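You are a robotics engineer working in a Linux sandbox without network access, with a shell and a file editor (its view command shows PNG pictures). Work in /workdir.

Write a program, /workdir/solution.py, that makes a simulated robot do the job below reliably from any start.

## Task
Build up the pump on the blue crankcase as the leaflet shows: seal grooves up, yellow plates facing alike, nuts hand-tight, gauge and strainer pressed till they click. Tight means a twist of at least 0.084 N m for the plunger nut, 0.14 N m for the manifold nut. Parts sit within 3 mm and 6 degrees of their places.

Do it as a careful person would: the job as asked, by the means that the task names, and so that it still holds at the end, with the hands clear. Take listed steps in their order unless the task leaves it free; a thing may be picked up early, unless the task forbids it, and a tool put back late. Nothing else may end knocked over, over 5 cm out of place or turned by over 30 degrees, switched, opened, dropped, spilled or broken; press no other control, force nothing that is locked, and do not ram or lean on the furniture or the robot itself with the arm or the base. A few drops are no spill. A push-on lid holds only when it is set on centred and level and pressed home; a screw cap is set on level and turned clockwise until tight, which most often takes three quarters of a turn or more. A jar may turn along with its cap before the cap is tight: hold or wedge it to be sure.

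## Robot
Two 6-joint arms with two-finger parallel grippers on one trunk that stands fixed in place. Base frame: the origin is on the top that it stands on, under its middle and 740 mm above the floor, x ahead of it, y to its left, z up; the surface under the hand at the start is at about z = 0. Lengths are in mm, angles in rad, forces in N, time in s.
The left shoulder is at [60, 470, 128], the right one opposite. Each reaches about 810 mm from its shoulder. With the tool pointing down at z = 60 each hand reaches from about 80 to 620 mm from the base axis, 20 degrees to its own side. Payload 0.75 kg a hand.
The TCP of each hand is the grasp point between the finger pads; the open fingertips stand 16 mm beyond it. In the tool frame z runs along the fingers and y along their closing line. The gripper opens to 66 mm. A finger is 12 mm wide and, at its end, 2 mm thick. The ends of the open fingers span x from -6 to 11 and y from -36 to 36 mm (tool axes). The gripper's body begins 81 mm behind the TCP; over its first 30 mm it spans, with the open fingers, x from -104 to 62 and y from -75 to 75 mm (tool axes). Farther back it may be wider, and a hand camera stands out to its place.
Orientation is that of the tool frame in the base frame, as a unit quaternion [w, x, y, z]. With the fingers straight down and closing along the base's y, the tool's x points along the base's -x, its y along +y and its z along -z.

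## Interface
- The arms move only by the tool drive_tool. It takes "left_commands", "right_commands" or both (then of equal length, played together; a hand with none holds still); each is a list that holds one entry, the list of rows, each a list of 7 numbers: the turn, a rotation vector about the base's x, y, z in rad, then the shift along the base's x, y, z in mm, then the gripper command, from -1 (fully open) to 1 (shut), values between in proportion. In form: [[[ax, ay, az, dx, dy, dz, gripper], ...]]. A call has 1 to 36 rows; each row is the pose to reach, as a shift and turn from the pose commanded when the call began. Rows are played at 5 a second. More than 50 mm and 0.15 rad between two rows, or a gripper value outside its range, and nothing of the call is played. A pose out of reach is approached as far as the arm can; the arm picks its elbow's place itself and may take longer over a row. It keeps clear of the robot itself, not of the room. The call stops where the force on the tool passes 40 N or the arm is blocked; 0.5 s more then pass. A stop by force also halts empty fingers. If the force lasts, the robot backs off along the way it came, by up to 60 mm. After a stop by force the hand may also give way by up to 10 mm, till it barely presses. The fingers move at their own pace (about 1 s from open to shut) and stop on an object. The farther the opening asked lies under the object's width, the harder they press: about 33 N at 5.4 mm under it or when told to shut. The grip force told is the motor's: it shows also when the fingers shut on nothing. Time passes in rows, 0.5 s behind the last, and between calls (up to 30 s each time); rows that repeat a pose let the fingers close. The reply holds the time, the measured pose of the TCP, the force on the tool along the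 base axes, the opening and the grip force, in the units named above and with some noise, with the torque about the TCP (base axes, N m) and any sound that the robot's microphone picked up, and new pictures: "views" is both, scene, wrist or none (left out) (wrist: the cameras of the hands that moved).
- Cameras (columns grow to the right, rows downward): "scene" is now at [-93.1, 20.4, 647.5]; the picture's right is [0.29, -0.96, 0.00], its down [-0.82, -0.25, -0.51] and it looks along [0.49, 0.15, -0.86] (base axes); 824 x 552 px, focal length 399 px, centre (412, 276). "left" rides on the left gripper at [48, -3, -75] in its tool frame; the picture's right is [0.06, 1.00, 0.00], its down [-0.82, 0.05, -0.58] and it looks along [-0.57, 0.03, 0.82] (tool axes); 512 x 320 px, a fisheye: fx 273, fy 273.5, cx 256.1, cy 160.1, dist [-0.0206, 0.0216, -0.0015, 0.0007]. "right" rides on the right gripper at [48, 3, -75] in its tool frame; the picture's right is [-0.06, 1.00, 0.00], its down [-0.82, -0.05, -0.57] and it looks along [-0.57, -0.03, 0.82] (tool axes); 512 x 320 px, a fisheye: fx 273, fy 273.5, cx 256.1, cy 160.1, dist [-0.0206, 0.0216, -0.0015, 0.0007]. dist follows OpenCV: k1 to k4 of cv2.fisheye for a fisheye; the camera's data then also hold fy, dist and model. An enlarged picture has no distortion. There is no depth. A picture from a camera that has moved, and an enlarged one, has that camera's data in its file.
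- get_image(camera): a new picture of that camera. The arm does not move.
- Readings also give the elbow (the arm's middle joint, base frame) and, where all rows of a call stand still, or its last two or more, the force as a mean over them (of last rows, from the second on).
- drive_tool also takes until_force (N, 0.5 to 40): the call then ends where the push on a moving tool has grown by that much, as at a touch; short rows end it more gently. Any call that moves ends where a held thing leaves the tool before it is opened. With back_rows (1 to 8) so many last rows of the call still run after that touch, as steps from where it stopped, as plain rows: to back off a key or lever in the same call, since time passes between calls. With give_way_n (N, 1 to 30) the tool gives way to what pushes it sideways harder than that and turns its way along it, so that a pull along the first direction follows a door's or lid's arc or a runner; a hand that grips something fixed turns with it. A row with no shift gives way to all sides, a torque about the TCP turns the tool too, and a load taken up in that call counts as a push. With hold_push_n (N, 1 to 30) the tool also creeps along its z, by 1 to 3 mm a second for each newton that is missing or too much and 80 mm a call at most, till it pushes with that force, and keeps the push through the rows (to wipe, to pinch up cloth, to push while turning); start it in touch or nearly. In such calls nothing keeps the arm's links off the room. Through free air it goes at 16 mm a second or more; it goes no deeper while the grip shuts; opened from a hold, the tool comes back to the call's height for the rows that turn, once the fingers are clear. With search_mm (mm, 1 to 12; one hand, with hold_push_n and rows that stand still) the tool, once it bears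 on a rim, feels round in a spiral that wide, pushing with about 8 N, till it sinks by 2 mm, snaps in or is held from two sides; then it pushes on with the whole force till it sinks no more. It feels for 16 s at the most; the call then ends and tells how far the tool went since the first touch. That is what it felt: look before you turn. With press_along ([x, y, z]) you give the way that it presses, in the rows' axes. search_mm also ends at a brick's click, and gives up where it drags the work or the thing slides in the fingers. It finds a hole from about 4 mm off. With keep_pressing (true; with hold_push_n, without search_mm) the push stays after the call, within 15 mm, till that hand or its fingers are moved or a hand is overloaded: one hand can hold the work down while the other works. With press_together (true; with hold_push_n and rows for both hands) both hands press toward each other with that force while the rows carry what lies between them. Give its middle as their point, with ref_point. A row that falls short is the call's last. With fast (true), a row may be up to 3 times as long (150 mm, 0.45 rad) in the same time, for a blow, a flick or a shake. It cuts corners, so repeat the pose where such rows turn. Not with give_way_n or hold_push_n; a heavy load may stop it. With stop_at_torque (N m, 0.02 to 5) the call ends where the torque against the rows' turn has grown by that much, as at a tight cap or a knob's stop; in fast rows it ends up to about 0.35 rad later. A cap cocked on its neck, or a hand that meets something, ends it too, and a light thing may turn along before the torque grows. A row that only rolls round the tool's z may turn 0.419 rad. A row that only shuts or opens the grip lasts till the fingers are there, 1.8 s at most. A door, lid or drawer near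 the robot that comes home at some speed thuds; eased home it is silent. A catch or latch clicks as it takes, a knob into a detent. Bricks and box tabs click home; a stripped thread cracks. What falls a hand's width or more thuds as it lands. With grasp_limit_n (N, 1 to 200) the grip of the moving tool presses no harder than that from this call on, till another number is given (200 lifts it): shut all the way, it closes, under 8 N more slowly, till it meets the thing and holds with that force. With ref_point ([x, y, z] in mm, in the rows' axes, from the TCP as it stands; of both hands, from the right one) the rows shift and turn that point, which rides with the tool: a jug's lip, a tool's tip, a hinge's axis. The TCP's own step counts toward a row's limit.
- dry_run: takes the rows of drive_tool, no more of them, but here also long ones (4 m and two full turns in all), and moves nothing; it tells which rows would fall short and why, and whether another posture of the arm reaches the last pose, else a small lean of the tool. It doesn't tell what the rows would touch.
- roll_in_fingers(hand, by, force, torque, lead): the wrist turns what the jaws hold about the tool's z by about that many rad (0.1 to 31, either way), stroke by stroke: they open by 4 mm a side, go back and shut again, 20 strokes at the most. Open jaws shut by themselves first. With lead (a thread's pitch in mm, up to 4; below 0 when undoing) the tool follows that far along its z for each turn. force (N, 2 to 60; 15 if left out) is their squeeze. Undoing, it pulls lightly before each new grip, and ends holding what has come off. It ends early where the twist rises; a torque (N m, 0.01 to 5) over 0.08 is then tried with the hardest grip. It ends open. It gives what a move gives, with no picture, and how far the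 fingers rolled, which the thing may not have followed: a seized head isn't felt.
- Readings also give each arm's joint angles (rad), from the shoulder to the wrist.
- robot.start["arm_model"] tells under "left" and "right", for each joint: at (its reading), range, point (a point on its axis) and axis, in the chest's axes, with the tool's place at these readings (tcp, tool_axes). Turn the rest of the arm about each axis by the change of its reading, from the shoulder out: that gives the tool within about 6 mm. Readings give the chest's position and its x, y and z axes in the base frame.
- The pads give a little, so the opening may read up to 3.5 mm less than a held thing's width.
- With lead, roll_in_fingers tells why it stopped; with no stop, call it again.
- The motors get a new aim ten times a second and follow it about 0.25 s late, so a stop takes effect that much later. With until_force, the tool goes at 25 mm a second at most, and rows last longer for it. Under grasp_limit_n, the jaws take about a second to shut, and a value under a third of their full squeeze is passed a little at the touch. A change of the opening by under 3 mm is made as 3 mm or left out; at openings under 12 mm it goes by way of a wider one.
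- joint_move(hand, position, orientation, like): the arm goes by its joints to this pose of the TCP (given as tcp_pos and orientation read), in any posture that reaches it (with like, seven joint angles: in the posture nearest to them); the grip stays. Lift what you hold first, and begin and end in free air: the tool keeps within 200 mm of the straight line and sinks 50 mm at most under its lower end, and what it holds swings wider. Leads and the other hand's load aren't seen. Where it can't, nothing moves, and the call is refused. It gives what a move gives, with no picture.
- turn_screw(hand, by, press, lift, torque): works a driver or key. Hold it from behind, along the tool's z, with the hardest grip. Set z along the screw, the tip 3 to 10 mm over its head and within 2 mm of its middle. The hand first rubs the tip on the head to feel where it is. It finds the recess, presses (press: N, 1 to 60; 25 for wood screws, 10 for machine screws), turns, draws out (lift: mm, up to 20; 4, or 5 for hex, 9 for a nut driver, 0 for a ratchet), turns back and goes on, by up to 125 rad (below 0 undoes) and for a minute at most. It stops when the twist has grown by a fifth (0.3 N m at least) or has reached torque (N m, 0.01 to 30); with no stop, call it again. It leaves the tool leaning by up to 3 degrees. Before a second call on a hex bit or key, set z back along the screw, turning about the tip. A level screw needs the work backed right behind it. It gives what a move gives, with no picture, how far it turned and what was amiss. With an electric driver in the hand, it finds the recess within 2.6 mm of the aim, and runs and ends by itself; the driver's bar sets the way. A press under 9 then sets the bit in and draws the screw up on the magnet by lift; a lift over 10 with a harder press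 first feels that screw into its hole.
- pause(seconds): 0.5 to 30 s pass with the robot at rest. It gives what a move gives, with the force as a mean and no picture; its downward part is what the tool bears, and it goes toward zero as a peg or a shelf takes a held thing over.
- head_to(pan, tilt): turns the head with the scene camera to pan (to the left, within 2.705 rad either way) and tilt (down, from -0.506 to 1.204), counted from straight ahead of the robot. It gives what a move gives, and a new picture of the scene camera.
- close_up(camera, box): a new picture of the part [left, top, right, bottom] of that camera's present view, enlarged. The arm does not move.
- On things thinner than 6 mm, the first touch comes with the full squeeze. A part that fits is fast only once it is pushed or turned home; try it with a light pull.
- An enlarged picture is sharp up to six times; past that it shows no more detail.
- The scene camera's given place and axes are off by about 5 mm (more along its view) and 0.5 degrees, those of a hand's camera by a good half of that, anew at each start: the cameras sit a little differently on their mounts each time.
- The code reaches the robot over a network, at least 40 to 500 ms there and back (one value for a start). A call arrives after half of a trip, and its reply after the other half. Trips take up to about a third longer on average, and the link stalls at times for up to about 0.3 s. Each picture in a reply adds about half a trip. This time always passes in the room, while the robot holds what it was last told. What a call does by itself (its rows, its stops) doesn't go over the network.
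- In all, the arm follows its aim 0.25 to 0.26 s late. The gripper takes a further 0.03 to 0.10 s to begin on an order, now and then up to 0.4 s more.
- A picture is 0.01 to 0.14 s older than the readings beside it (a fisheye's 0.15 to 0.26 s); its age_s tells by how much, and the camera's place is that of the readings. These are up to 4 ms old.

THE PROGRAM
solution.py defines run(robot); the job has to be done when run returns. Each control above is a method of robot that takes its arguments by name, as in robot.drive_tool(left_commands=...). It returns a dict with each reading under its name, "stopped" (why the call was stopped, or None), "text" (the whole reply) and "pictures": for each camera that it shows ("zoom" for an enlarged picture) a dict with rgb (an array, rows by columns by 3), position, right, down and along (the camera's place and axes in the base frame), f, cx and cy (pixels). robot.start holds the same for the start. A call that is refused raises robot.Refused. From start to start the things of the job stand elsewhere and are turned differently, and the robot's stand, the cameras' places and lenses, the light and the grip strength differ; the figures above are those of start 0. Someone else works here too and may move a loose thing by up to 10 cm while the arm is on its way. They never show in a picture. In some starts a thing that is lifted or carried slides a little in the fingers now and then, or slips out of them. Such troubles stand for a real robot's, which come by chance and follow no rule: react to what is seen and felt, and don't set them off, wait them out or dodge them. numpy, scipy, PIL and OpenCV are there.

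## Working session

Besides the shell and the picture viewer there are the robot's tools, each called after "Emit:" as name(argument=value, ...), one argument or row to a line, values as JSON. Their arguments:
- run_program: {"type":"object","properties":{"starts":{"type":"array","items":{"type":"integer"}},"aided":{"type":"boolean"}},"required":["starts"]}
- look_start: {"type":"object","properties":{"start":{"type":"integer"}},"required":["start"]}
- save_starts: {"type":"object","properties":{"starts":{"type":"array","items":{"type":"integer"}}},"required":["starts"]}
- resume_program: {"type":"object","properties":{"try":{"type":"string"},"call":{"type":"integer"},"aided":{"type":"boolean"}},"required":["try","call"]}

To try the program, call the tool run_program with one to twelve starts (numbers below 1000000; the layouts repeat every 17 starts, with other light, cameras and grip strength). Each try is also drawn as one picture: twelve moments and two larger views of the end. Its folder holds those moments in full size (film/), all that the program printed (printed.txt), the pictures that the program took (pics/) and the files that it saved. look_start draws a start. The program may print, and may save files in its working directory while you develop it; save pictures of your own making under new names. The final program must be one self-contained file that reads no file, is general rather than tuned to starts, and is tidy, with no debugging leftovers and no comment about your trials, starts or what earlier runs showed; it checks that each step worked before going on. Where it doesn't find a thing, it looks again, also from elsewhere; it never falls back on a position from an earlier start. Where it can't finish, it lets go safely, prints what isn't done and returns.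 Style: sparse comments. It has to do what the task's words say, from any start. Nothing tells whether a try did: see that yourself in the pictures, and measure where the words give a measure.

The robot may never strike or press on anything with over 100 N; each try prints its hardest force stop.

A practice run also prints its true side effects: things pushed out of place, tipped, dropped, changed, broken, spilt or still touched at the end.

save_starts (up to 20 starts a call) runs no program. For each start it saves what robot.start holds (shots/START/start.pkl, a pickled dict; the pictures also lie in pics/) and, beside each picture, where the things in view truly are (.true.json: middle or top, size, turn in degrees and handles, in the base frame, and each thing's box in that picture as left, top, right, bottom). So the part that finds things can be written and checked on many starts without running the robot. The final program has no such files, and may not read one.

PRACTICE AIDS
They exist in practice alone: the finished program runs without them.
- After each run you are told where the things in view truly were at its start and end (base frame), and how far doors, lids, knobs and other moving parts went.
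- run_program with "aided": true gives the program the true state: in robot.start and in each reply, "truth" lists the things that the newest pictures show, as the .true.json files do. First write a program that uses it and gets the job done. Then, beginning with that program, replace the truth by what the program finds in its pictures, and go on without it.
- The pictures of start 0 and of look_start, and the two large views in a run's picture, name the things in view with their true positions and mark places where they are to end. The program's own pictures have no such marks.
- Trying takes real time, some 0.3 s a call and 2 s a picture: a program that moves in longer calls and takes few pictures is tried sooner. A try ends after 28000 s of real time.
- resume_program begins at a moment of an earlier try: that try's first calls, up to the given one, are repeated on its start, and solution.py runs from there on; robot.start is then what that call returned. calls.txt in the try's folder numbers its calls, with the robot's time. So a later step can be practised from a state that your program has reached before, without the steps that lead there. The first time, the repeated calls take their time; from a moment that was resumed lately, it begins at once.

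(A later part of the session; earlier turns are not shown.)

```bash
cd /workdir && cat dev/p4_bench.py dev/p4b_spot.py
```

```text
# ---------------------------------------------------------------- the bench

def robot_shape():
    shape = Shape().post(56, 0, 66)
    for x in (0, -20, -40, -60, -80):
        shape.post(32, 0, 400, (x, 0))
    for y in (-470, 470):
        shape.post(112, 0, 24, (60, y)).post(72, 0, 170, (60, y)).block((-150, y - 55, 0), (0, y + 55, 80))
    return shape


class Relief:
    """The height of what stands on each cell of the table."""
    LOW, SIZE, CELL, LAYER, CEILING = vec(-160, -800), (470, 800), 2.0, 4.0, 244.0

    def __init__(self, heights):
        self.heights, self.distances = heights, {}

    @classmethod
    def cells(cls, points):
        return np.round((points[..., :2] - cls.LOW) / cls.CELL).astype(np.int32)

    def plus(self, things):
        """With these shapes, each at its pose, standing on it too."""
        heights = self.heights.copy()
        for corners in sorted((c for shape, pose in things for c in solids(shape, pose)), key=lambda c: c[:, 2].max()):
            cv2.fillConvexPoly(heights, cv2.convexHull(self.cells(corners)), float(corners[:, 2].max()))
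        return Relief(np.maximum(heights, self.heights))

    def clearance(self, points):
        """The least level distance from these points to anything that stands higher than they are."""
        if points[:, 2].min() < 0:
            return -100.0
        columns, rows = np.clip(self.cells(points), 0, np.array(self.SIZE) - 1).T
        layers = np.clip(points[:, 2] / self.LAYER, 0, self.CEILING / self.LAYER).astype(int)
        least = np.inf
        for layer in np.unique(layers):
            if layer not in self.distances:
                free = (self.heights <= layer * self.LAYER).astype(np.uint8)
                level = cv2.distanceTransform(free, cv2.DIST_L2, 5) - cv2.distanceTransform(1 - free, cv2.DIST_L2, 3)
                self.distances[layer] = np.clip(level * self.CELL - 1, -100, 100).astype(np.int8)
            chosen = layers == layer
            least = min(least, self.distances[layer][rows[chosen], columns[chosen]].min())
        return float(least)

    def room(self, arm, T, width, headroom=0.0, load=None, floor=0.0):
        """The clearance of the hand, the forearm and the load at this pose; the fingers may come down to floor."""
        fingers = finger_points(width) if load is None else np.vstack([finger_points(width), load])
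        q = arm.joints(T)
        back = -rot_z(arm.sign * q[0]) @ rot_y(q[1] + q[2])[:, 2]
        forearm = carry(T, (0, 0, -HAND)) + np.arange(0, 150, 15)[:, None] * back - 35 * UP
        fingers = np.maximum(carry(T, fingers) - headroom * UP, (-np.inf, -np.inf, floor + self.LAYER if floor else 0))
        return self.clearance(np.vstack([fingers, np.vstack([carry(T, HAND_POINTS) - 6 * UP, forearm]) - headroom * UP]))


def lean_back(heights, first):
    """From this column on, what hides a long stretch of the table is a leaflet, and leans back."""
    depth = np.zeros_like(heights)
    for column in range(first, heights.shape[1]):
        depth[:, column] = (depth[:, column - 1] + Relief.CELL) * (heights[:, column] > 0)
    stretch = depth.copy()
    for column in range(heights.shape[1] - 2, first - 1, -1):
        stretch[:, column] = np.maximum(depth[:, column], stretch[:, column + 1] * (depth[:, column] > 0))
    return np.where(stretch > 120, np.minimum(heights, 4 + 1.8 * depth), heights)


def plate_first(view, pose):
    """The crankcase's pose, turned round if the side that should bear the yellow plate is plain blue."""
    plate = carry(pose, [(-42, y, z) for y in range(-18, 19, 3) for z in (34, 38, 42)])
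    yellow = pick_up(view.tints(), view.project(plate))[:, 1]
    return pose @ frame(R=rot_z(np.pi)) if np.mean(yellow > 0.05) < 0.1 and np.mean(yellow < -0.3) > 0.2 else pose


class Bench:
    """What the head camera knows of the table, in a frame in which the crankcase stands level at z = 0."""

    def __init__(self, link):
        self.link = link
        self.correction = np.eye(4)
        self.wide = self.pump = None

    def overview(self):
        picture = self.link.ask("get_image", camera="scene")["pictures"]["scene"]
        self.wide = View(picture, self.correction @ picture_pose(picture))
        return self.wide

    def zoom(self, point, scale):
        """An enlarged head picture round the point, with about this many pixels to the mm."""
        size = vec(*self.wide.rgb.shape[1::-1])
        half = size / 2 * np.clip(self.wide.f / (scale * norm(point - self.wide.eye)), 1 / 6, 1)
        middle = np.clip(self.wide.project(point), half, size - half)
        box = [int(v) for v in np.r_[middle - half, middle + half]]
        picture = self.link.ask("close_up", camera="scene", box=box)["pictures"]["zoom"]
        return View(picture, self.correction @ picture_pose(picture))

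    def find_crankcase(self):
        for pan in (0.12, 0.6, -0.4):
            self.link.call("head_to", pan=pan, tilt=1.0)
            view, shape = self.overview(), crankcase_shape()
            blue = view.from_above(blueness(view.image), (100, -500), (110, 250), 40, 4) > 0.02
            blue = cv2.blur(blue.astype(np.float32), (12, 40))
            row, column = np.unravel_index(blue.argmax(), blue.shape)
            guess = vec(130 + 4 * column, -500 + 4 * row, 0)
            view, spread = self.zoom(guess + 60 * UP, 2.2), (8, 8, 5, 0.007, 0.007, 0.1)
            for yaws in (np.arange(-0.2, 0.21, 0.1), np.arange(-1.6, 1.6, 0.08)):
                fits = [view.fit(shape, view.search(shape, frame(guess, rot_z(yaw)), 60), spread, reaches=(12, 8, 5, 3, 2))
                        for yaw in yaws]
                best = max(fits, key=lambda fit: fit.count)
                if best.share > 0.55:
                    return self.level(view, plate_first(view, best.pose))
        raise Trouble("the crankcase was not found")

    def level(self, view, pose):
        self.correction = frame(view.eye, turn_onto(pose[:3, 2], UP)) @ frame(-view.eye)
        self.correction = shifted(self.correction, -UP * (self.correction @ pose)[2, 3])
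        self.pump = self.correction @ pose
        self.overview()

    def map_strangers(self, things):
        """A relief of all but these things and their shadows: each cell as high as the head camera's outlines allow."""
        view = self.overview()
        table = np.zeros_like(view.open)
        corners = carry(self.pump, [(x, y, 0) for x in (-220, 200) for y in (-280, 280)])
        cv2.fillConvexPoly(table, cv2.convexHull(view.project(corners).astype(np.int32)), 1)
        taken = np.uint8(unlike_wood(view.tints(table)))
        _, labels, boxes, _ = cv2.connectedComponentsWithStats(1 - cv2.morphologyEx(taken, cv2.MORPH_CLOSE, np.ones((3, 3))))
        taken = ((labels == 0) | (boxes[labels, 4] < 60)).astype(np.uint8)
        for shape, pose in things:
            for corners in solids(shape, pose):
                view.cover(corners, margin=2)
        taken *= view.open > 0
        standing, heights = 1, 0
        for z in np.arange(0, Relief.CEILING - 4, 4.0):
            standing = standing & view.from_above(taken, Relief.LOW, Relief.SIZE, z, Relief.CELL)
            heights = heights + np.float32(4) * standing
        known = cv2.dilate(Relief(0 * heights).plus(things).heights, cv2.getStructuringElement(cv2.MORPH_ELLIPSE, (11, 11)))
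        return Relief(lean_back(heights, Relief.cells(self.pump[:3, 3])[0] + 50) * (known == 0))


# ---------------------------------------------------------------- finding parts

LEAST_TINGE = dict(black=0.25, white=0.2, brass=0.5, green=0.4, steel=0.33, blue=0.35, chrome=0.25)


def colour_mask(tints, colour):
    red, yellow, bright = np.moveaxis(tints, -1, 0)
    if colour == "green":
        return (red < -0.2) & (yellow > -0.33)
    if colour == "black":
        return (bright < -0.36) & (red > -0.22) & (red < 0.03) & (yellow < 0) & (yellow > -0.4)
    if colour == "white":
        return (yellow < -0.075) & (yellow > -0.33) & (bright > -0.12)
    if colour == "steel":
        return (yellow < -0.06) & (yellow > -0.36) & (red > -0.2)
    if colour == "chrome":
        return ((yellow < -0.045) & (yellow > -0.36) & (red > -0.2)) | (np.abs(bright + 0.05) > 0.3)
    if colour == "brass":
        return ((yellow > 0.06) & (red < 0.12) & (red > -0.15)) | (bright > 0.2)
    if colour == "blue":
        return (yellow < -0.38) & (red < -0.14)
    return (red > 0.1) & (yellow < 0.06)


def spots(view, mask, z, radius, least):
    """The places at the height z where the mask fills a patch of this radius and leaves its surround free."""
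    low, cell = vec(-120, -700), 2.0
    flat = view.from_above(mask * view.open, low, (420, 720), z, cell)
    sides = [2 * int(half / cell) + 1 for half in (0.88 * radius, radius + 3, radius + 9)]
    patch, inner, outer = (cv2.boxFilter(flat, -1, (side, side), normalize=False) for side in sides)
    merit = cv2.GaussianBlur(patch / sides[0] ** 2 - 1.5 * (outer - inner) / (sides[2] ** 2 - sides[1] ** 2), (0, 0), 1)
    rows, columns = np.nonzero((merit > least) & (merit == cv2.dilate(merit, np.ones((11, 11)))))
    return [np.r_[low + cell * vec(columns[k], rows[k]), z] for k in np.argsort(-merit[rows, columns])]


def colour_match(view, mask, clutter, part, least):
    """0 where the part's outline is in view, has its colour and is ringed by bare wood; else less."""
    scale = view.f / norm(part.middle - view.eye)
    hulls = [cv2.convexHull(np.clip(view.project(corners), -2000, 3000).astype(np.int32))
             for corners in solids(part.kind.shape, part.pose)]
    low, high = np.vstack(hulls).min((0, 1)) - int(6 * scale), np.vstack(hulls).max((0, 1)) + int(6 * scale)
    outside = np.ones((high - low)[::-1], np.uint8)
    for hull in hulls:
        cv2.fillConvexPoly(outside, hull - low, 0)
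    away = cv2.distanceTransform(outside, cv2.DIST_L2, 3) / scale
    seen, mask, clutter = (cv2.warpAffine(layer, np.c_[np.eye(2), -low], outside.shape[::-1]) > 0
                           for layer in (view.open, mask, clutter))
    body, band = (away == 0) & seen, (away > 2) & (away < 6) & seen
    if not body.any() or not band.any():
        return -1.0
    lack, unseen = least - mask[body].mean(), 0.9 - body.sum() / (away == 0).sum()
    return -2 * max(0, lack) - 0.6 * max(0, unseen) - 0.5 * mask[band].mean() - 0.35 * clutter[band].mean()


def table_spread(pose, height=0.8):
    """The doubt about a part on the table, in its own axes."""
    up = np.abs(pose[2, :3])
    return np.r_[3 + (height - 3) * up, 0.003 + 0.2 * up]


def manifold_guesses(view, tints):
    """For each red spot, the manifold's pose that lays its other port on the bluest place."""
    port, guesses = Shape().ring(9.5, MANIFOLD.height, (0, 21), 16).points, []
    for spot in spots(view, np.float32(colour_mask(tints, "red")), MANIFOLD.height, 12, 0.2):
        poses = [pose @ frame((0, 21, 0)) for pose in spun(frame(spot * (1, 1, 0)), np.arange(0, 2 * np.pi, 0.04))]
        yellow = pick_up(tints, view.project([carry(pose, port) for pose in poses]))[..., 1].mean(1)
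        if yellow.min() < -0.24:
            guesses.append([poses[yellow.argmin()]])
    return guesses


def spot_parts(view, kind, tints, posture, wanted):
    """Parts of this kind that the picture may show at wanted places, each with its merit."""
    colour = "chrome" if kind is GAUGE and posture < 1 else kind.colour
    mask, clutter, found = np.float32(colour_mask(tints, colour)), np.float32(unlike_wood(tints)), []
    if kind is MANIFOLD:
        guesses = manifold_guesses(view, tints)
    elif posture:
        top = kind.height * (0.5 if posture < 0 else 0.7 if kind.flats else 0.95)
        least = 0.6 * LEAST_TINGE[colour] + 0.2 * (colour == "white")
        guesses = [kind.standing(spot, posture) for spot in spots(view, mask, top, kind.width / 2, least)]
    else:
        guesses = [kind.lying(spot, SPINS[::2]) for spot in spots(view, mask, 0.7 * kind.width, 0.45 * kind.size, 0.15)]

    def best(poses, radius):
        return max((view.fit(kind.shape, view.search(kind.shape, pose, radius, UP), table_spread(pose), reaches=(4, 3, 2))
                    for pose in poses), key=lambda fit: fit.count)

    def match(pose):
        return colour_match(view, mask, clutter, Part(kind, pose), LEAST_TINGE[colour])

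    for poses in [poses for poses in guesses if wanted(poses[0][:3, 3])][:12]:
        if max(match(pose) for pose in poses[:3]) > -0.75:
            fits = [best(poses, 18 if colour == "chrome" else 7)]
            if not posture:
                rough = Part(kind, fits[0].pose)
                fits = [best(kind.lying(rough.middle, rough.heading + flip + vec(-0.13, 0, 0.13)), 5) for flip in (0, np.pi)]
            for fit in fits:
                coarse = 0.5 * max(0, 1.2 - view.f / carry(inv(view.pose), fit.pose[:3, 3])[2])   # blurred edges match too easily
                found.append(Part(kind, fit.pose, fit.share + match(fit.pose) - coarse + 0.12 * (kind is GAUGE)))
    return found
```

```bash
cd /workdir && cat dev/p5_job.py
```

```text
# ---------------------------------------------------------------- getting about

# Tool yaw from the arm's bearing, pitch and roll of the views that calibrate an arm.
CALIBRATION_VIEWS = ((0, 0.1, 0), (1.5, 0, 0), (2.6, -0.2, 0), (0.7, 0.3, 0.3), (-0.7, 0.3, -0.3), (-1.5, 0, 0),
                     (0, -0.25, 0), (0, 0.5, 0))
FREE_SIGHT = unit(vec(-0.25, 0, 1))   # in the tool's axes, the middle of what the fingers leave of the picture


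def ways_across(start, goal):
    """Lists of poses from above the start to above the goal: level ways from low to high, then detours at random."""
    def at(T, height):
        return shifted(T, (height - T[2, 3]) * UP)

    for height in np.r_[np.arange(max(start[2, 3], goal[2, 3]), 320, 20), 320]:
        yield [at(start, height), at(goal, height)]
    random = np.random.default_rng(0)
    for _ in range(250):
        ends = [at(T, random.uniform(T[2, 3], max(T[2, 3], 280))) for T in (start, goal)]
        yield [ends[0], *(shifted(T, random.normal(0, 80, 3) * (1, 1, 0)) for T in ends if random.random() < 0.7), ends[1]]


class Workshop:
    """Moves the arms about the bench, clear of what stands on it."""

    def __init__(self, robot):
        self.link = Link(robot)
        self.arms = self.link.arms
        self.bench = Bench(self.link)
        self.strangers = self.fixtures = None   # what is no part of the job: as last seen, and as at first
        self.parts, self.filled, self.empty = [], [], list(SEATS)
        self.missed = []       # parts that a close look did not bear out
        self.dropped = set()   # kinds of which one has left the hand
        self.calibrated, self.parked = set(), set()

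    def pump_shape(self):
        shape = crankcase_shape()
        for seat in self.filled:
            shape.join(seat.kind.shape, (0, seat.y, seat.z), edges=seat.kind is MANIFOLD)
        return shape

    def things(self, without=None):
        origin = np.mean([arm.errors[16:] * (1, 1, 0) for arm in self.arms], axis=0)
        without = without and (without.instead or without)
        loose = [(part.kind.shape, part.pose) for part in self.parts if part is not without]
        return [(robot_shape(), frame(origin)), (self.pump_shape(), self.bench.pump)] + loose

    def relief(self, without=None):
        return self.strangers.plus(self.things(without))

    def remap(self):
        for arm in self.arms:
            self.park(arm)
        self.strangers = self.bench.map_strangers(self.things())
        keep("wide", self.bench.wide, pump=self.bench.pump, heights=np.uint8(self.strangers.heights)[::1], parts=[(p.kind.name, p.pose, p.merit) for p in self.parts], errors=[a.errors for a in self.arms], filled=[SEATS.index(s) for s in self.filled])  #DBG

    def spare(self, arm, relief, poses, width, load, least):
        """The clearance to spare on the way through these poses, or any value under least. Its ends need less."""
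        spare = np.inf
        for q in [arm.joints(poses[0])] + [q for leg in zip(poses, poses[1:]) for q in arm.path(*leg, 20)]:
            T = arm.tool(q)
            from_end = min(norm(T[:2, 3] - end[:2, 3]) for end in (poses[0], poses[-1]))
            reachable = np.all(q > JOINT_LOW - 0.02) and np.all(q < JOINT_HIGH + 0.02)
            room = relief.room(arm, T, width, min(14, 3 + from_end / 2), load) if reachable else -100
            spare = min(spare, room - min(15, 2 + from_end / 4))
            if spare < least:
                break
        return spare

    def route(self, arm, goal, width, load):
        """Up, across and down, by the first way that clears everything, or else by the best one."""
        relief, start = self.relief(), arm.tool()
        best, most = None, -10
        n = 0  #DBG
        for poses in ways_across(start, goal):
            n += 1  #DBG
            poses = [arm.leant(T, 0.0) for T in poses]
            spare = -np.inf if any(T is None for T in poses) else self.spare(arm, relief, poses, width, load, most)
            if spare > most:
                best, most = poses, spare
            if spare >= 0:
                break
        if most < 0 or len(poses) > 2: say("  tight route", most, n)  #DBG
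        if best is None:
            raise Trouble("there is no clear way for the arm")
        return [T for T in best if min(norm(T[:3, 3] - end[:3, 3]) for end in (start, goal)) > 1] + [goal]

    def travel(self, arm, goal, width=None, load=None):
        for other in self.arms:
            if other is not arm:
                self.park(other)
        self.parked.discard(arm)
        arm.move(*self.route(arm, goal, max(arm.width, width or 0), load), rest=2)
        if width is not None and abs(arm.width - width) > 2.5:
            arm.jaws(width)

    def park(self, arm):
        if arm not in self.parked:
            goal = frame(arm.shoulder + (200, 0, 172), facing(0))
            arm.move(*(self.route(arm, goal, arm.width, None) if self.strangers else [goal]))
            self.parked.add(arm)

    def calibrate(self, arm):
        middle = carry(self.bench.pump, (0, 0, DECK))
        way, good = arm.bearing(middle), 0
        for yaw, pitch, roll in CALIBRATION_VIEWS:
            for lean in np.arange(0, 1.2, 0.1):
                R = turn(-lean * rot_z(way)[:, 1]) @ facing(way + yaw, pitch, roll)
                sight = R @ FREE_SIGHT
                T = frame(middle - 200 * sight - R @ arm.mount[:3, 3], R)
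                T = shifted(T, -sight * max(0, (200 if good else 240) - T[2, 3]) / max(0.3, -sight[2]))
                if arm.reaches(T, 0.06):
                    self.travel(arm, T, WIDEST)
                    view = arm.look(middle, 125)
                    arm.learn_mount(view)
                    good += self.sight_pump(arm, view, 50) is not None
                    break
        say("calibrated", arm.name, good, arm.errors[16:], self.link.reply["time"])  #DBG
        if good < 4:
            raise Trouble(f"the {arm.name} hand's camera did not find the crankcase")
        self.calibrated.add(arm)

    def sight_pump(self, arm, view, radius, learn=True):
        """Finds the pump in a hand's picture, learns from it, and tells where it stands for that arm."""
        view.pose, view.tool = arm.camera(view.q), arm.tool(view.q)
        arm.mask_fingers(view)
        turns = (0, 0.04, -0.04, 0.08, -0.08, 0.12, -0.12)
        fit = view.locate(self.pump_shape(), self.bench.pump, radius, (10, 10, 10, 0.1, 0.1, 0.1), turns, 0.8)
        keep("pump", view, fit=fit.pose, share=fit.share, arm=arm.name, width=arm.width, filled=[SEATS.index(s) for s in self.filled])  #DBG
        if radius < 20: say("  pump", nudge_of(inv(self.bench.pump) @ fit.pose) * (1, 1, 1, 57, 57, 57), fit.share, fit.count)  #DBG
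        if fit.share < 0.7 or fit.count < 30:
            return None
        seen = inv(view.pose) @ fit.pose
        if learn:
            arm.learn(lambda errors: inv(arm.camera(view.q, errors)) @ self.bench.pump, seen, fit.information,
                      (0.3, 0.3, 0.3, 0.003, 0.003, 0.003))
        return arm.camera(view.q) @ seen


# ---------------------------------------------------------------- searching

LIKELY, SURE = 0.5, 0.62   # merits of a find


def crowds(part, other):
    x, y, _ = carry(inv(other.pose), part.middle)
    return (abs(x) < 26 and abs(y) < 92) if other.kind is MANIFOLD else norm((part.middle - other.middle)[:2]) < 19


class Finder(Workshop):
    """Keeps the list of loose parts."""

    def lacking(self, kind, merit=SURE):
        return sum(seat.kind is kind for seat in self.empty) - sum(part.kind is kind and part.merit > merit for part in self.parts)

    def misses(self, part):
        return sum(other.kind is part.kind and crowds(part, other) for other in self.missed)

    def in_area(self, point):
        return -60 < point[0] < 640 and abs(point[1] - self.bench.pump[1, 3]) < 500

    def note(self, view, kinds, tumbled):
        """Adds what the picture shows of these kinds, and keeps the likeliest parts."""
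        for corners in solids(self.pump_shape(), self.bench.pump):
            view.cover(corners, 1)
        tints, found = view.tints(), self.parts
        for kind in kinds:
            usual = int(kind is not STRAINER)
            for posture in (usual,) if not tumbled or kind is MANIFOLD else (1, 0, -1) if kind in PLUGS else (1, 0):
                for part in spot_parts(view, kind, tints, posture, self.in_area):
                    on_fixture = kind in self.dropped and self.fixtures.clearance(part.middle[None] * (1, 1, 0) + 5 * UP) < 0
                    part.merit -= 0.08 * (posture != usual) + 0.08 * self.misses(part) + 0.3 * on_fixture
                    found.append(part)
        self.parts = []
        for part in sorted(found, key=lambda part: (part.kind is not MANIFOLD, -part.merit)):
            if part.merit > LIKELY and self.lacking(part.kind, 0) > 0 and not any(crowds(part, other) for other in self.parts):
                self.parts.append(part)
        keep("note", view, parts=[(p.kind.name, p.pose, p.merit) for p in self.parts])  #DBG

    def scan(self, kinds, near, tumbled=False):
        """Looks the table over with the head's camera, till no part of these kinds lacks."""
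        tiles = [vec(x, self.bench.pump[1, 3] + y, 0) for x in (90, 270, 480) for y in (-310, 0, 310)]
        for tile in sorted(tiles, key=lambda tile: norm(tile - near)):
            kinds = [kind for kind in kinds if self.lacking(kind) > 0]
            if kinds:
                self.note(self.bench.zoom(tile, 1.9), kinds, tumbled)

    def hiding_places(self):
        """Spots behind the tall things, as the head sees them."""
        tall = [part.middle for part in self.parts if part.kind.height > 40]
        places = [spot + 45 * unit((spot - self.bench.wide.eye) * (1, 1, 0)) for spot in tall]
        return [place * (1, 1, 0) for place in [self.bench.pump[:3, 3] + (95, y, 0) for y in (60, -60)] + places]

    def peek(self, places, kinds, tumbled=False):
        """Looks at these places from above with a hand's camera, till no part of these kinds lacks."""
        leans = sorted(itertools.product(np.arange(0, 0.9, 0.1), np.arange(-0.6, 0.7, 0.2)),
                       key=lambda lean: lean[0] + 2 * abs(lean[1]))
        for place in places:
            kinds = [kind for kind in kinds if self.lacking(kind) > 0]
            if not kinds:
                return
            arm, relief = min(self.arms, key=lambda arm: norm(arm.shoulder - place)), self.relief()
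            for (side, ahead), yaw in itertools.product(leans, (0, 1.5, -1.5)):
                sight = rot_x(side * arm.sign) @ rot_y(-ahead) @ -UP
                R = turn_onto(-UP, sight) @ facing(arm.bearing(place) + yaw, 0.25)
                T = frame(place - 290 * sight - R @ arm.mount[:3, 3], R)
                if arm.reaches(T, 0.05) and relief.room(arm, T, WIDEST, 15) > 12:
                    self.travel(arm, T, WIDEST)
                    view = arm.look(place, 115)
                    arm.mask_fingers(view)
                    self.note(view, kinds, tumbled)
                    break

    def survey(self):
        """Finds the crankcase, learns how the arms truly stand, and finds the parts."""
        if self.bench.pump is None:
            for arm in self.arms:
                self.park(arm)
            self.bench.find_crankcase()
        self.scan(KINDS, self.bench.pump[:3, 3])
        self.remap()
        for arm in self.arms:
            if arm not in self.calibrated:
                self.calibrate(arm)
        self.peek(self.hiding_places(), KINDS)
        self.remap()
        self.fixtures = self.strangers
        say("SURVEY", self.bench.pump[:3, 3], yaw_of(self.bench.pump), [(p.kind.name, *p.middle[:2].round().tolist(), round(p.merit, 2)) for p in self.parts], "lacking", [(k.name, self.lacking(k, 0)) for k in KINDS if self.lacking(k, 0)], self.link.reply["time"])  #DBG

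    def search(self, kind, near):
        """Looks everywhere for the parts of this kind that lack, however they lie."""
        for arm in self.arms:
            self.park(arm)
        self.scan([kind], near, True)
        places = sorted(self.hiding_places() + [near], key=lambda place: norm(place - near))
        self.peek(places, [kind], True)
        if self.lacking(kind, 0) > 0:
            grid = [vec(x, self.bench.pump[1, 3] + y, 0) for x in (110, 290, 470) for y in range(-360, 361, 180)]
            self.peek(sorted(grid, key=lambda place: norm(place - near)), [kind], True)
        self.remap()
        say("SEARCH", near, [(p.kind.name, *p.middle[:2].round().tolist(), p.posture, round(p.merit, 2)) for p in self.parts if p.kind is kind], "lacking", self.lacking(kind, 0), self.link.reply["time"])  #DBG
```

```bash
cd /workdir && cat dev/p6_handle.py
```

```text
# ---------------------------------------------------------------- planning a carry

GAP = 5.5          # between each open finger and the part
PAD_MIDDLE = 3.3   # along the tool's x
# The leans of the grips that serve to set a part down, by its posture before and after.
TABLE_LEANS = {(1, 1): (0, 0.2, -0.2, 0.4, -0.4, -0.6, 0.6, 0.8, -0.8),
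               (0, 0): (-1.57, 1.57, -1.3, 1.85, -1.85, 1.3, -1.0, 2.15),
               (0, 1): (-0.7, -0.64, -0.76, -0.9), (1, 0): (-0.8, -0.65, -0.95), (-1, 0): (-2.3, -2.24, -2.38)}


def lowest_tip(T, width):
    return min(carry(T, finger_corners(width, side, FINGER[:1]))[:, 2].min() for side in (-1, 1))


def top_of(kind, pose):
    return carry(pose, kind.hull)[:, 2].max()


def resting(kind, spot, posture):
    """The poses in which a part can rest on a spot of the table."""
    return spun(frame(spot * (1, 1, 0)), SPINS) if posture else [kind.rested(spot, on_side(heading)) for heading in SPINS]


class Plan:
    """A carry: the arm, its pose in the part's frame, and the part's poses before and after."""

    def __init__(self, part, arm, grip, lean, source, target, merit):
        self.part, self.kind, self.arm, self.grip, self.lean = part, part.kind, arm, grip, lean
        self.source, self.target, self.merit = source, target, merit
        self.seat = None
        self.held = None   # while the part is held: its pose in the tool's frame
        self.rest = None   # once the part is on its rod or in its hole: its pose
        self.clicked, self.twists = False, []

    @property
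    def goal(self):
        return self.target @ inv(self.held)

    @property
    def high(self):
        return self.rest[2, 3] - self.target[2, 3]


class Planner(Finder):
    """Chooses arms, grips and places."""

    boldness = 0.0   # how much of the clearance may be missing

    def rate(self, arm, T, relief, width, rise, floor=0.0):
        """How good a pose is to work at, coming from rise above it. A stretched arm works badly."""
        above = shifted(T, rise * UP)
        margin = arm.margin(T) if T[2, 2] < -0.3 else 0
        margin = min(margin, arm.margin(above) + 0.03) if margin > 0 else 0
        if margin < 0.05 - 0.003 * self.boldness or arm.joints(above)[2] < 0.76 - 0.02 * self.boldness:
            return -np.inf
        q, room = arm.joints(T), relief.room(arm, T, width, floor=floor)
        strain = np.maximum(0, vec(1.3 - q[2], abs(q[5]) - 2.2, abs(q[3]) - 1.2, 0.14 - margin)) @ (10, 3, 3, 40)
        return min(room, 6) + 0.2 * np.clip(room, 0, 14) - strain if room > -self.boldness else -np.inf

    def opening(self, kind):
        return min(WIDEST, kind.width + 2 * GAP - min(4, self.boldness))

    def grips(self, part, leans):
        """The tool's poses in the part's frame, each with its lean and its cost. A wide part on its side may be taken aslant."""
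        kind, up = part.kind, part.pose[2, :3]
        hold = kind.hold if part.posture else kind.middle
        for lean in leans:
            if part.posture:
                spins = [(spin, 0) for spin in ((-np.pi / 2, np.pi / 2) if kind is MANIFOLD else (0,))]
            else:
                spins = [(np.pi * (lean > 0) + roll, abs(roll)) for roll in (0, 0.35, -0.35)[:1 + 2 * (kind.width > 20)]]
            for spin, roll in spins:
                grip = frame(hold * UP, facing(spin, lean)) @ frame(-vec(PAD_MIDDLE, 0, TIP - 3))
                if not roll:
                    grip = shifted(grip, up * max(0, 2.2 - lowest_tip(part.level_pose() @ grip, kind.width)))
                yield grip, lean, 9 * abs(abs(lean) - abs(leans[0])) + 20 * roll

    def best_source(self, arm, part, grip, relief, near=None):
        """The best of the poses that the part may be taken to have. A nut turns a little as the fingers close."""
        kind, rated = part.kind, []
        spins = SPINS if part.posture and kind is not MANIFOLD else SPINS[:1]
        for spin, pose in zip(spins, spun(part.level_pose(), spins)):
            askew = abs(wrap(spin, np.pi / 3)) * (kind.flats == 6)
            if askew < 0.3:
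                T = pose @ grip
                merit = self.rate(arm, T, relief, self.opening(kind), 45) - 12 * askew
                rated.append((merit - (0 if near is None else 2 * np.abs(arm.joints(T) - near).max()), pose))
        return max(rated, key=lambda pair: pair[0])

    def plan(self, part, targets, leans, rise, floor=0.0):
        """The best way to take the part to one of these poses, or None."""
        relief, best = self.relief(part), None
        for grip, lean, awkward in self.grips(part, leans):
            for arm in self.arms:
                cost = awkward + 20 * max(0, SURE + 0.1 - part.merit)
                cost += sum(2 + 3 * (other == lean) for by, other in part.failed if by is arm)
                if best and best.merit > 16.5 - cost:
                    continue
                merit, source = self.best_source(arm, part, grip, relief)
                if merit > -np.inf:
                    merits = [self.rate(arm, target @ grip, relief, part.kind.width + 9, rise, floor) for target in targets]
                    merit += max(merits) - cost
                    if merit > (best.merit if best else -np.inf):
                        best = Plan(part, arm, grip, lean, source, targets[np.argmax(merits)], merit)
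        return best

    def plan_to_seat(self, part, seat):
        kind = part.kind
        if part.posture < 0 or kind.flats and not part.posture:
            return None
        leans = [lean for lean in (0, 0.2, -0.2, 0.4, -0.4, -0.6, 0.6, -0.8) if abs(lean) <= kind.lean]
        targets = spun(self.bench.pump @ seat.pose, [0] if kind is MANIFOLD else SPINS)
        plan = self.plan(part, targets, leans if part.posture else (-0.9, -0.75, -1.05, -1.2), seat.way + 12, seat.floor)
        if plan:
            plan.seat = seat
        return plan

    def can_grip(self, part, leans, relief):
        return any(self.best_source(arm, part, grip, relief)[0] > -np.inf for grip, *_ in self.grips(part, leans) for arm in self.arms)

    def can_go_on(self, part, seat, relief):
        if part.posture or part.kind in PLUGS:
            return self.plan_to_seat(part, seat) is not None
        return self.can_grip(part, TABLE_LEANS[0, 1][:1], relief)

    def plan_to_table(self, part, seat, posture):
        """A carry to a free spot from which the part, resting in this posture, can go on toward its seat."""
        kind, relief, leans, tried = part.kind, self.relief(part), TABLE_LEANS[part.posture, posture], []
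        if not self.can_grip(part, leans, relief):
            return None
        spots = [vec(x, y, 1) for x in range(120, 461, 15) for y in range(-240, 241, 15)]
        for spot in sorted(spots, key=lambda spot: np.hypot(spot[0] - 165, 0.5 * spot[1])):
            if len(tried) == 14 or any(norm(spot - other) < 40 for other in tried) or relief.clearance(spot[None]) < 30:
                continue
            targets = [pose for pose in resting(kind, spot, posture) if relief.clearance(carry(pose, kind.hull) * (1, 1, 0)) > 20]
            tried += [spot] * bool(targets)
            if kind is MANIFOLD or not posture:
                targets = [pose for pose in targets[::2] if self.can_go_on(Part(kind, pose, instead=part), seat, relief)]
            elif targets and not self.can_go_on(Part(kind, targets[0], instead=part), seat, relief):
                continue
            plan = self.plan(part, targets, leans, 45) if targets else None
            if plan:
                return plan
        return None

    def next_carry(self, parts, seats):
        """To a seat if that can be, else to a better spot. A part that is upside down is first laid on its side."""
        best = None
        for seat, part in itertools.product(seats, parts):
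            plan = self.plan_to_seat(part, seat)
            if plan and (best is None or plan.merit > best.merit):
                best = plan
            if best and best.merit > 11:
                break
        for part in parts:
            lying_serves = part.kind is STRAINER or part.kind is GAUGE and not part.posture
            for posture in (0,) if part.posture < 0 or lying_serves else (1,) if part.posture else (1, 0):
                best = best or self.plan_to_table(part, seats[0], posture)
        return best

    def choose(self, kind):
        parts = sorted((part for part in self.parts if part.kind is kind), key=lambda part: len(part.failed))
        for self.boldness in (0, 3, 7, 12):
            best = self.next_carry(parts, [seat for seat in self.empty if seat.kind is kind])
            if best:
                say("PLAN", kind.name, best.part.middle, "->", best.seat.y if best.seat else best.target[:3, 3], best.arm.name, "lean", best.lean, "merit", best.merit, "bold", self.boldness, "t", self.link.reply["time"], clock())  #DBG
                return best
        raise Trouble(f"no {kind.name} can be gripped" if parts else f"no {kind.name} was found")


# ---------------------------------------------------------------- handling

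# Leeways of a pose: level, in height, in tilt and in yaw.
ROUGH, NEAT, EXACT = vec(1.8, 3, 0.035, 0.05), vec(1.2, 0.8, 0.03, 0.04), vec(0.7, 1.5, 0.022, 0.05)


def measure(view, part, radius):
    """The fit of a part that rests on the table within radius of where it is thought to be."""
    kind, pose = part.kind, part.level_pose()
    if part.posture:
        turns = {0: (0,), 2: (0, 0.04, -0.04), 6: (0, 0.26, -0.26, 0.52)}[kind.flats]
    else:
        pose, turns = pose @ frame(R=kind.flat_down), (0, 0.1, -0.1, 0.2, -0.2)
    fit = view.locate(kind.shape, pose, radius, table_spread(pose, 2), turns, 0.8, UP)
    if fit.share > 0.8:
        return fit
    sight = unit(part.middle - view.eye)
    shifts = [vec(x, y, 0) for x in (-3, 0, 3) for y in (-3, 0, 3)] + [far * sight for far in (-4, 4)]
    starts = [frame(T[:3, 3] + shift, rot_z(angle) @ T[:3, :3]) for T in (pose, fit.pose) for shift in shifts for angle in turns[:3]]
    return max(fit, view.best_fit(kind.shape, starts, table_spread(pose, 2)), key=lambda fit: fit.count)


def grooved_end(view, kind, fit):
    """The fit of a seal, turned end for end if need be: its face has a dark groove, its back is plain."""
    other = measure(view, Part(kind, fit.pose @ frame(kind.height * UP, rot_x(np.pi))), 6)
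    near, far = (fit, other) if carry(inv(fit.pose), view.eye)[2] > 0 else (other, fit)
    circles = [carry(near.pose, Shape().ring(r, kind.height).points) for r in np.linspace(*GROOVES[kind], 9)]
    shades = np.median(pick_up(view.image, view.project(circles)).mean(2), axis=1)
    say("  shades", (100 * shades).round())  #DBG
    return fit if other.share < 0.33 else near if shades.max() > 1.3 * shades.min() else far


def identify(view, kind, fit, radius):
    """Tries every other way in which the part may rest, and returns the true one's fit."""
    spot = Part(kind, fit.pose).middle
    poses = kind.standing(spot, 1) + kind.standing(spot, -1) * (not kind.flats) + kind.lying(spot, SPINS)
    rivals = [view.fit(kind.shape, view.search(kind.shape, pose, radius, UP), table_spread(pose, 2), reaches=(10, 6, 4, 3, 2))
              for pose in poses if pose[:3, 2] @ fit.pose[:3, 2] < 0.9]
    rivals = [measure(view, Part(kind, rival.pose), 4) for rival in sorted(rivals, key=lambda rival: -rival.merit)[:2]]
    rival = max(rivals, key=lambda rival: rival.merit)
    say("  rival", fit.share, fit.count, "->", rival.share, rival.count, rival.pose[:3, 2])  #DBG
    fit = rival if rival.share > 0.45 and rival.merit > 1.2 * fit.merit else fit
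    return grooved_end(view, kind, fit) if kind in GROOVES else fit


class Handler(Planner):
    """Picks parts up and puts them down."""

    def see(self, arm, part, radius):
        """Measures a part on the table with the hand's camera, and which way round it lies if that is in doubt."""
        kind, enough = part.kind, max(0.33, 0.47 - 0.07 * self.misses(part))
        view = arm.look(part.middle, radius + 0.7 * kind.size)
        arm.mask_fingers(view)
        fit = measure(view, part, radius)
        keep("see", view, fit=fit.pose, share=fit.share, kind=kind.name, arm=arm.name, width=arm.width)  #DBG
        say("  see", kind.name, fit.pose[:3, 3], "moved", fit.pose[:3, 3] - part.pose[:3, 3], fit.share)  #DBG
        if kind is not MANIFOLD and part.reversals < 3 and (part.posture < 1 or kind in self.dropped or fit.share < 0.5):
            fit = identify(view, kind, fit, radius + 8)
            if fit.pose[:3, 2] @ part.pose[:3, 2] < 0.85 and fit.share > enough:
                part.pose, part.reversals = fit.pose, part.reversals + 1
                raise Trouble(f"the {kind.name} lies another way")
        if fit.share <= enough:
            self.parts.remove(part)
            self.missed.append(part)
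            raise Trouble(f"the {kind.name} is not where it was")
        part.pose = fit.pose

    def holds(self, plan):
        return plan.held is not None and plan.arm.grip > 0.99 and -0.45 < plan.arm.width / plan.kind.width - 1 < 0.25

    def check_grip(self, plan):
        if not self.holds(plan):
            raise Trouble(f"the {plan.kind.name} is not in the hand")

    def in_hand(self, plan):
        """Measures how the part sits between the fingers."""
        self.check_grip(plan)
        arm, kind, held = plan.arm, plan.kind, plan.held
        view = arm.look(carry(arm.tool() @ held, UP * kind.height / 2), 8 + 0.6 * kind.size)
        arm.mask_fingers(view)
        shape = kind.shape.squashed(min(1, (arm.width + 0.4) / kind.width)) if kind in (OIL_SEAL, WATER_SEAL) else kind.shape
        across = np.abs(held[1, :3])
        spread = np.r_[2 - 1.5 * across, 0.012 + 0.001 * kind.size * across]
        fit = view.best_fit(shape, [view.tool @ shifted(held, (x, 0, 0)) for x in (0, -1.5, 1.5, -3, 3, -5, 5)], spread)
        keep("held", view, fit=fit.pose, share=fit.share, kind=kind.name, arm=arm.name, width=arm.width, held=held)  #DBG
        say("  held", (inv(view.tool) @ fit.pose)[:3, 3], "change", nudge_of(inv(view.tool @ held) @ fit.pose) * (1, 1, 1, 57, 57, 57), fit.share, arm.width)  #DBG
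        if fit.share > 0.35:
            plan.held = inv(view.tool) @ fit.pose

    def above(self, part, T, gap):
        return shifted(T, UP * (top_of(part.kind, part.pose) + gap - lowest_tip(T, part.kind.width)))

    def pick(self, plan):
        """Takes the part off the table."""
        part, arm, kind = plan.part, plan.arm, plan.kind
        pad = carry(inv(plan.grip), UP * kind.hold)
        self.travel(arm, self.above(part, plan.source @ plan.grip, 25), self.opening(kind))
        for radius in (22, 6):
            self.see(arm, part, radius)
            merit, plan.source = self.best_source(arm, part, plan.grip, self.relief(part), arm.q)
            if merit == -np.inf:
                raise Trouble(f"there is no room to grip the {kind.name}")
            goal = plan.source @ plan.grip
            hover = self.above(part, goal, 7)
            if norm(arm.miss(goal, pad)[3:]) > 0.15:
                self.travel(arm, hover)
            elif radius > 6:
                arm.move(hover, pace=8, rest=2)
        arm.settle(hover, pad, ROUGH)
        arm.move(shifted(goal, UP), pace=4, rest=1)
        if not arm.settle(goal, pad, NEAT) and norm(arm.miss(goal, pad)[:3]) > 3:
            raise Trouble(f"the fingers do not get round the {kind.name}")
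        held = inv(arm.tool()) @ plan.source
        plan.held = shifted(held, (0, -held[1, 3], 0))
        self.parts.remove(part)
        arm.jaws(0, 2 if kind.squeeze > 8 else 4, grasp_limit_n=kind.squeeze)
        say("  shut", arm.width, arm.reading("gripper_force"), arm.miss(goal, pad)[:3], self.link.reply["time"])  #DBG
        self.check_grip(plan)
        arm.move(self.above(part, goal, 15), pace=8)
        self.check_grip(plan)

    def bring(self, plan, by):
        """Carries the held part till it is this far from its target, and measures how it is held."""
        self.travel(plan.arm, shifted(plan.goal, by), load=carry(plan.held, plan.kind.hull))
        self.in_hand(plan)

    def release(self, plan):
        plan.held = None
        plan.arm.jaws(min(WIDEST, plan.kind.width + 9), 2)

    def rise(self, arm, height):
        """Lifts the fingertips straight up to this height, as far as the arm can."""
        T = arm.tool()
        way = height - lowest_tip(T, arm.width)
        if way > 1:
            arm.move(arm.leant(shifted(T, way * UP), 0.0) if way > 45 else shifted(T, way * UP), pace=8, rest=2, free=False)

    def set_down(self, plan):
        """Puts the held part on the table."""
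        part, arm = plan.part, plan.arm
        self.bring(plan, 25 * UP)
        foot = plan.held[:3, 3]
        arm.move(shifted(plan.goal, 5 * UP), pace=5, rest=1)
        arm.settle(shifted(plan.goal, 4 * UP), foot, vec(3, 2, 0.015, 0.05))
        arm.lower(shifted(plan.goal, -3 * UP), foot, ROUGH)
        self.check_grip(plan)
        part.pose = arm.tool() @ plan.held
        part.pose[2, 3] = plan.target[2, 3]
        say("  down", part.pose[:3, 3], "target", plan.target[:3, 3])  #DBG
        self.parts.append(part)
        self.release(plan)
        self.rise(arm, top_of(plan.kind, part.pose) + 8)
```

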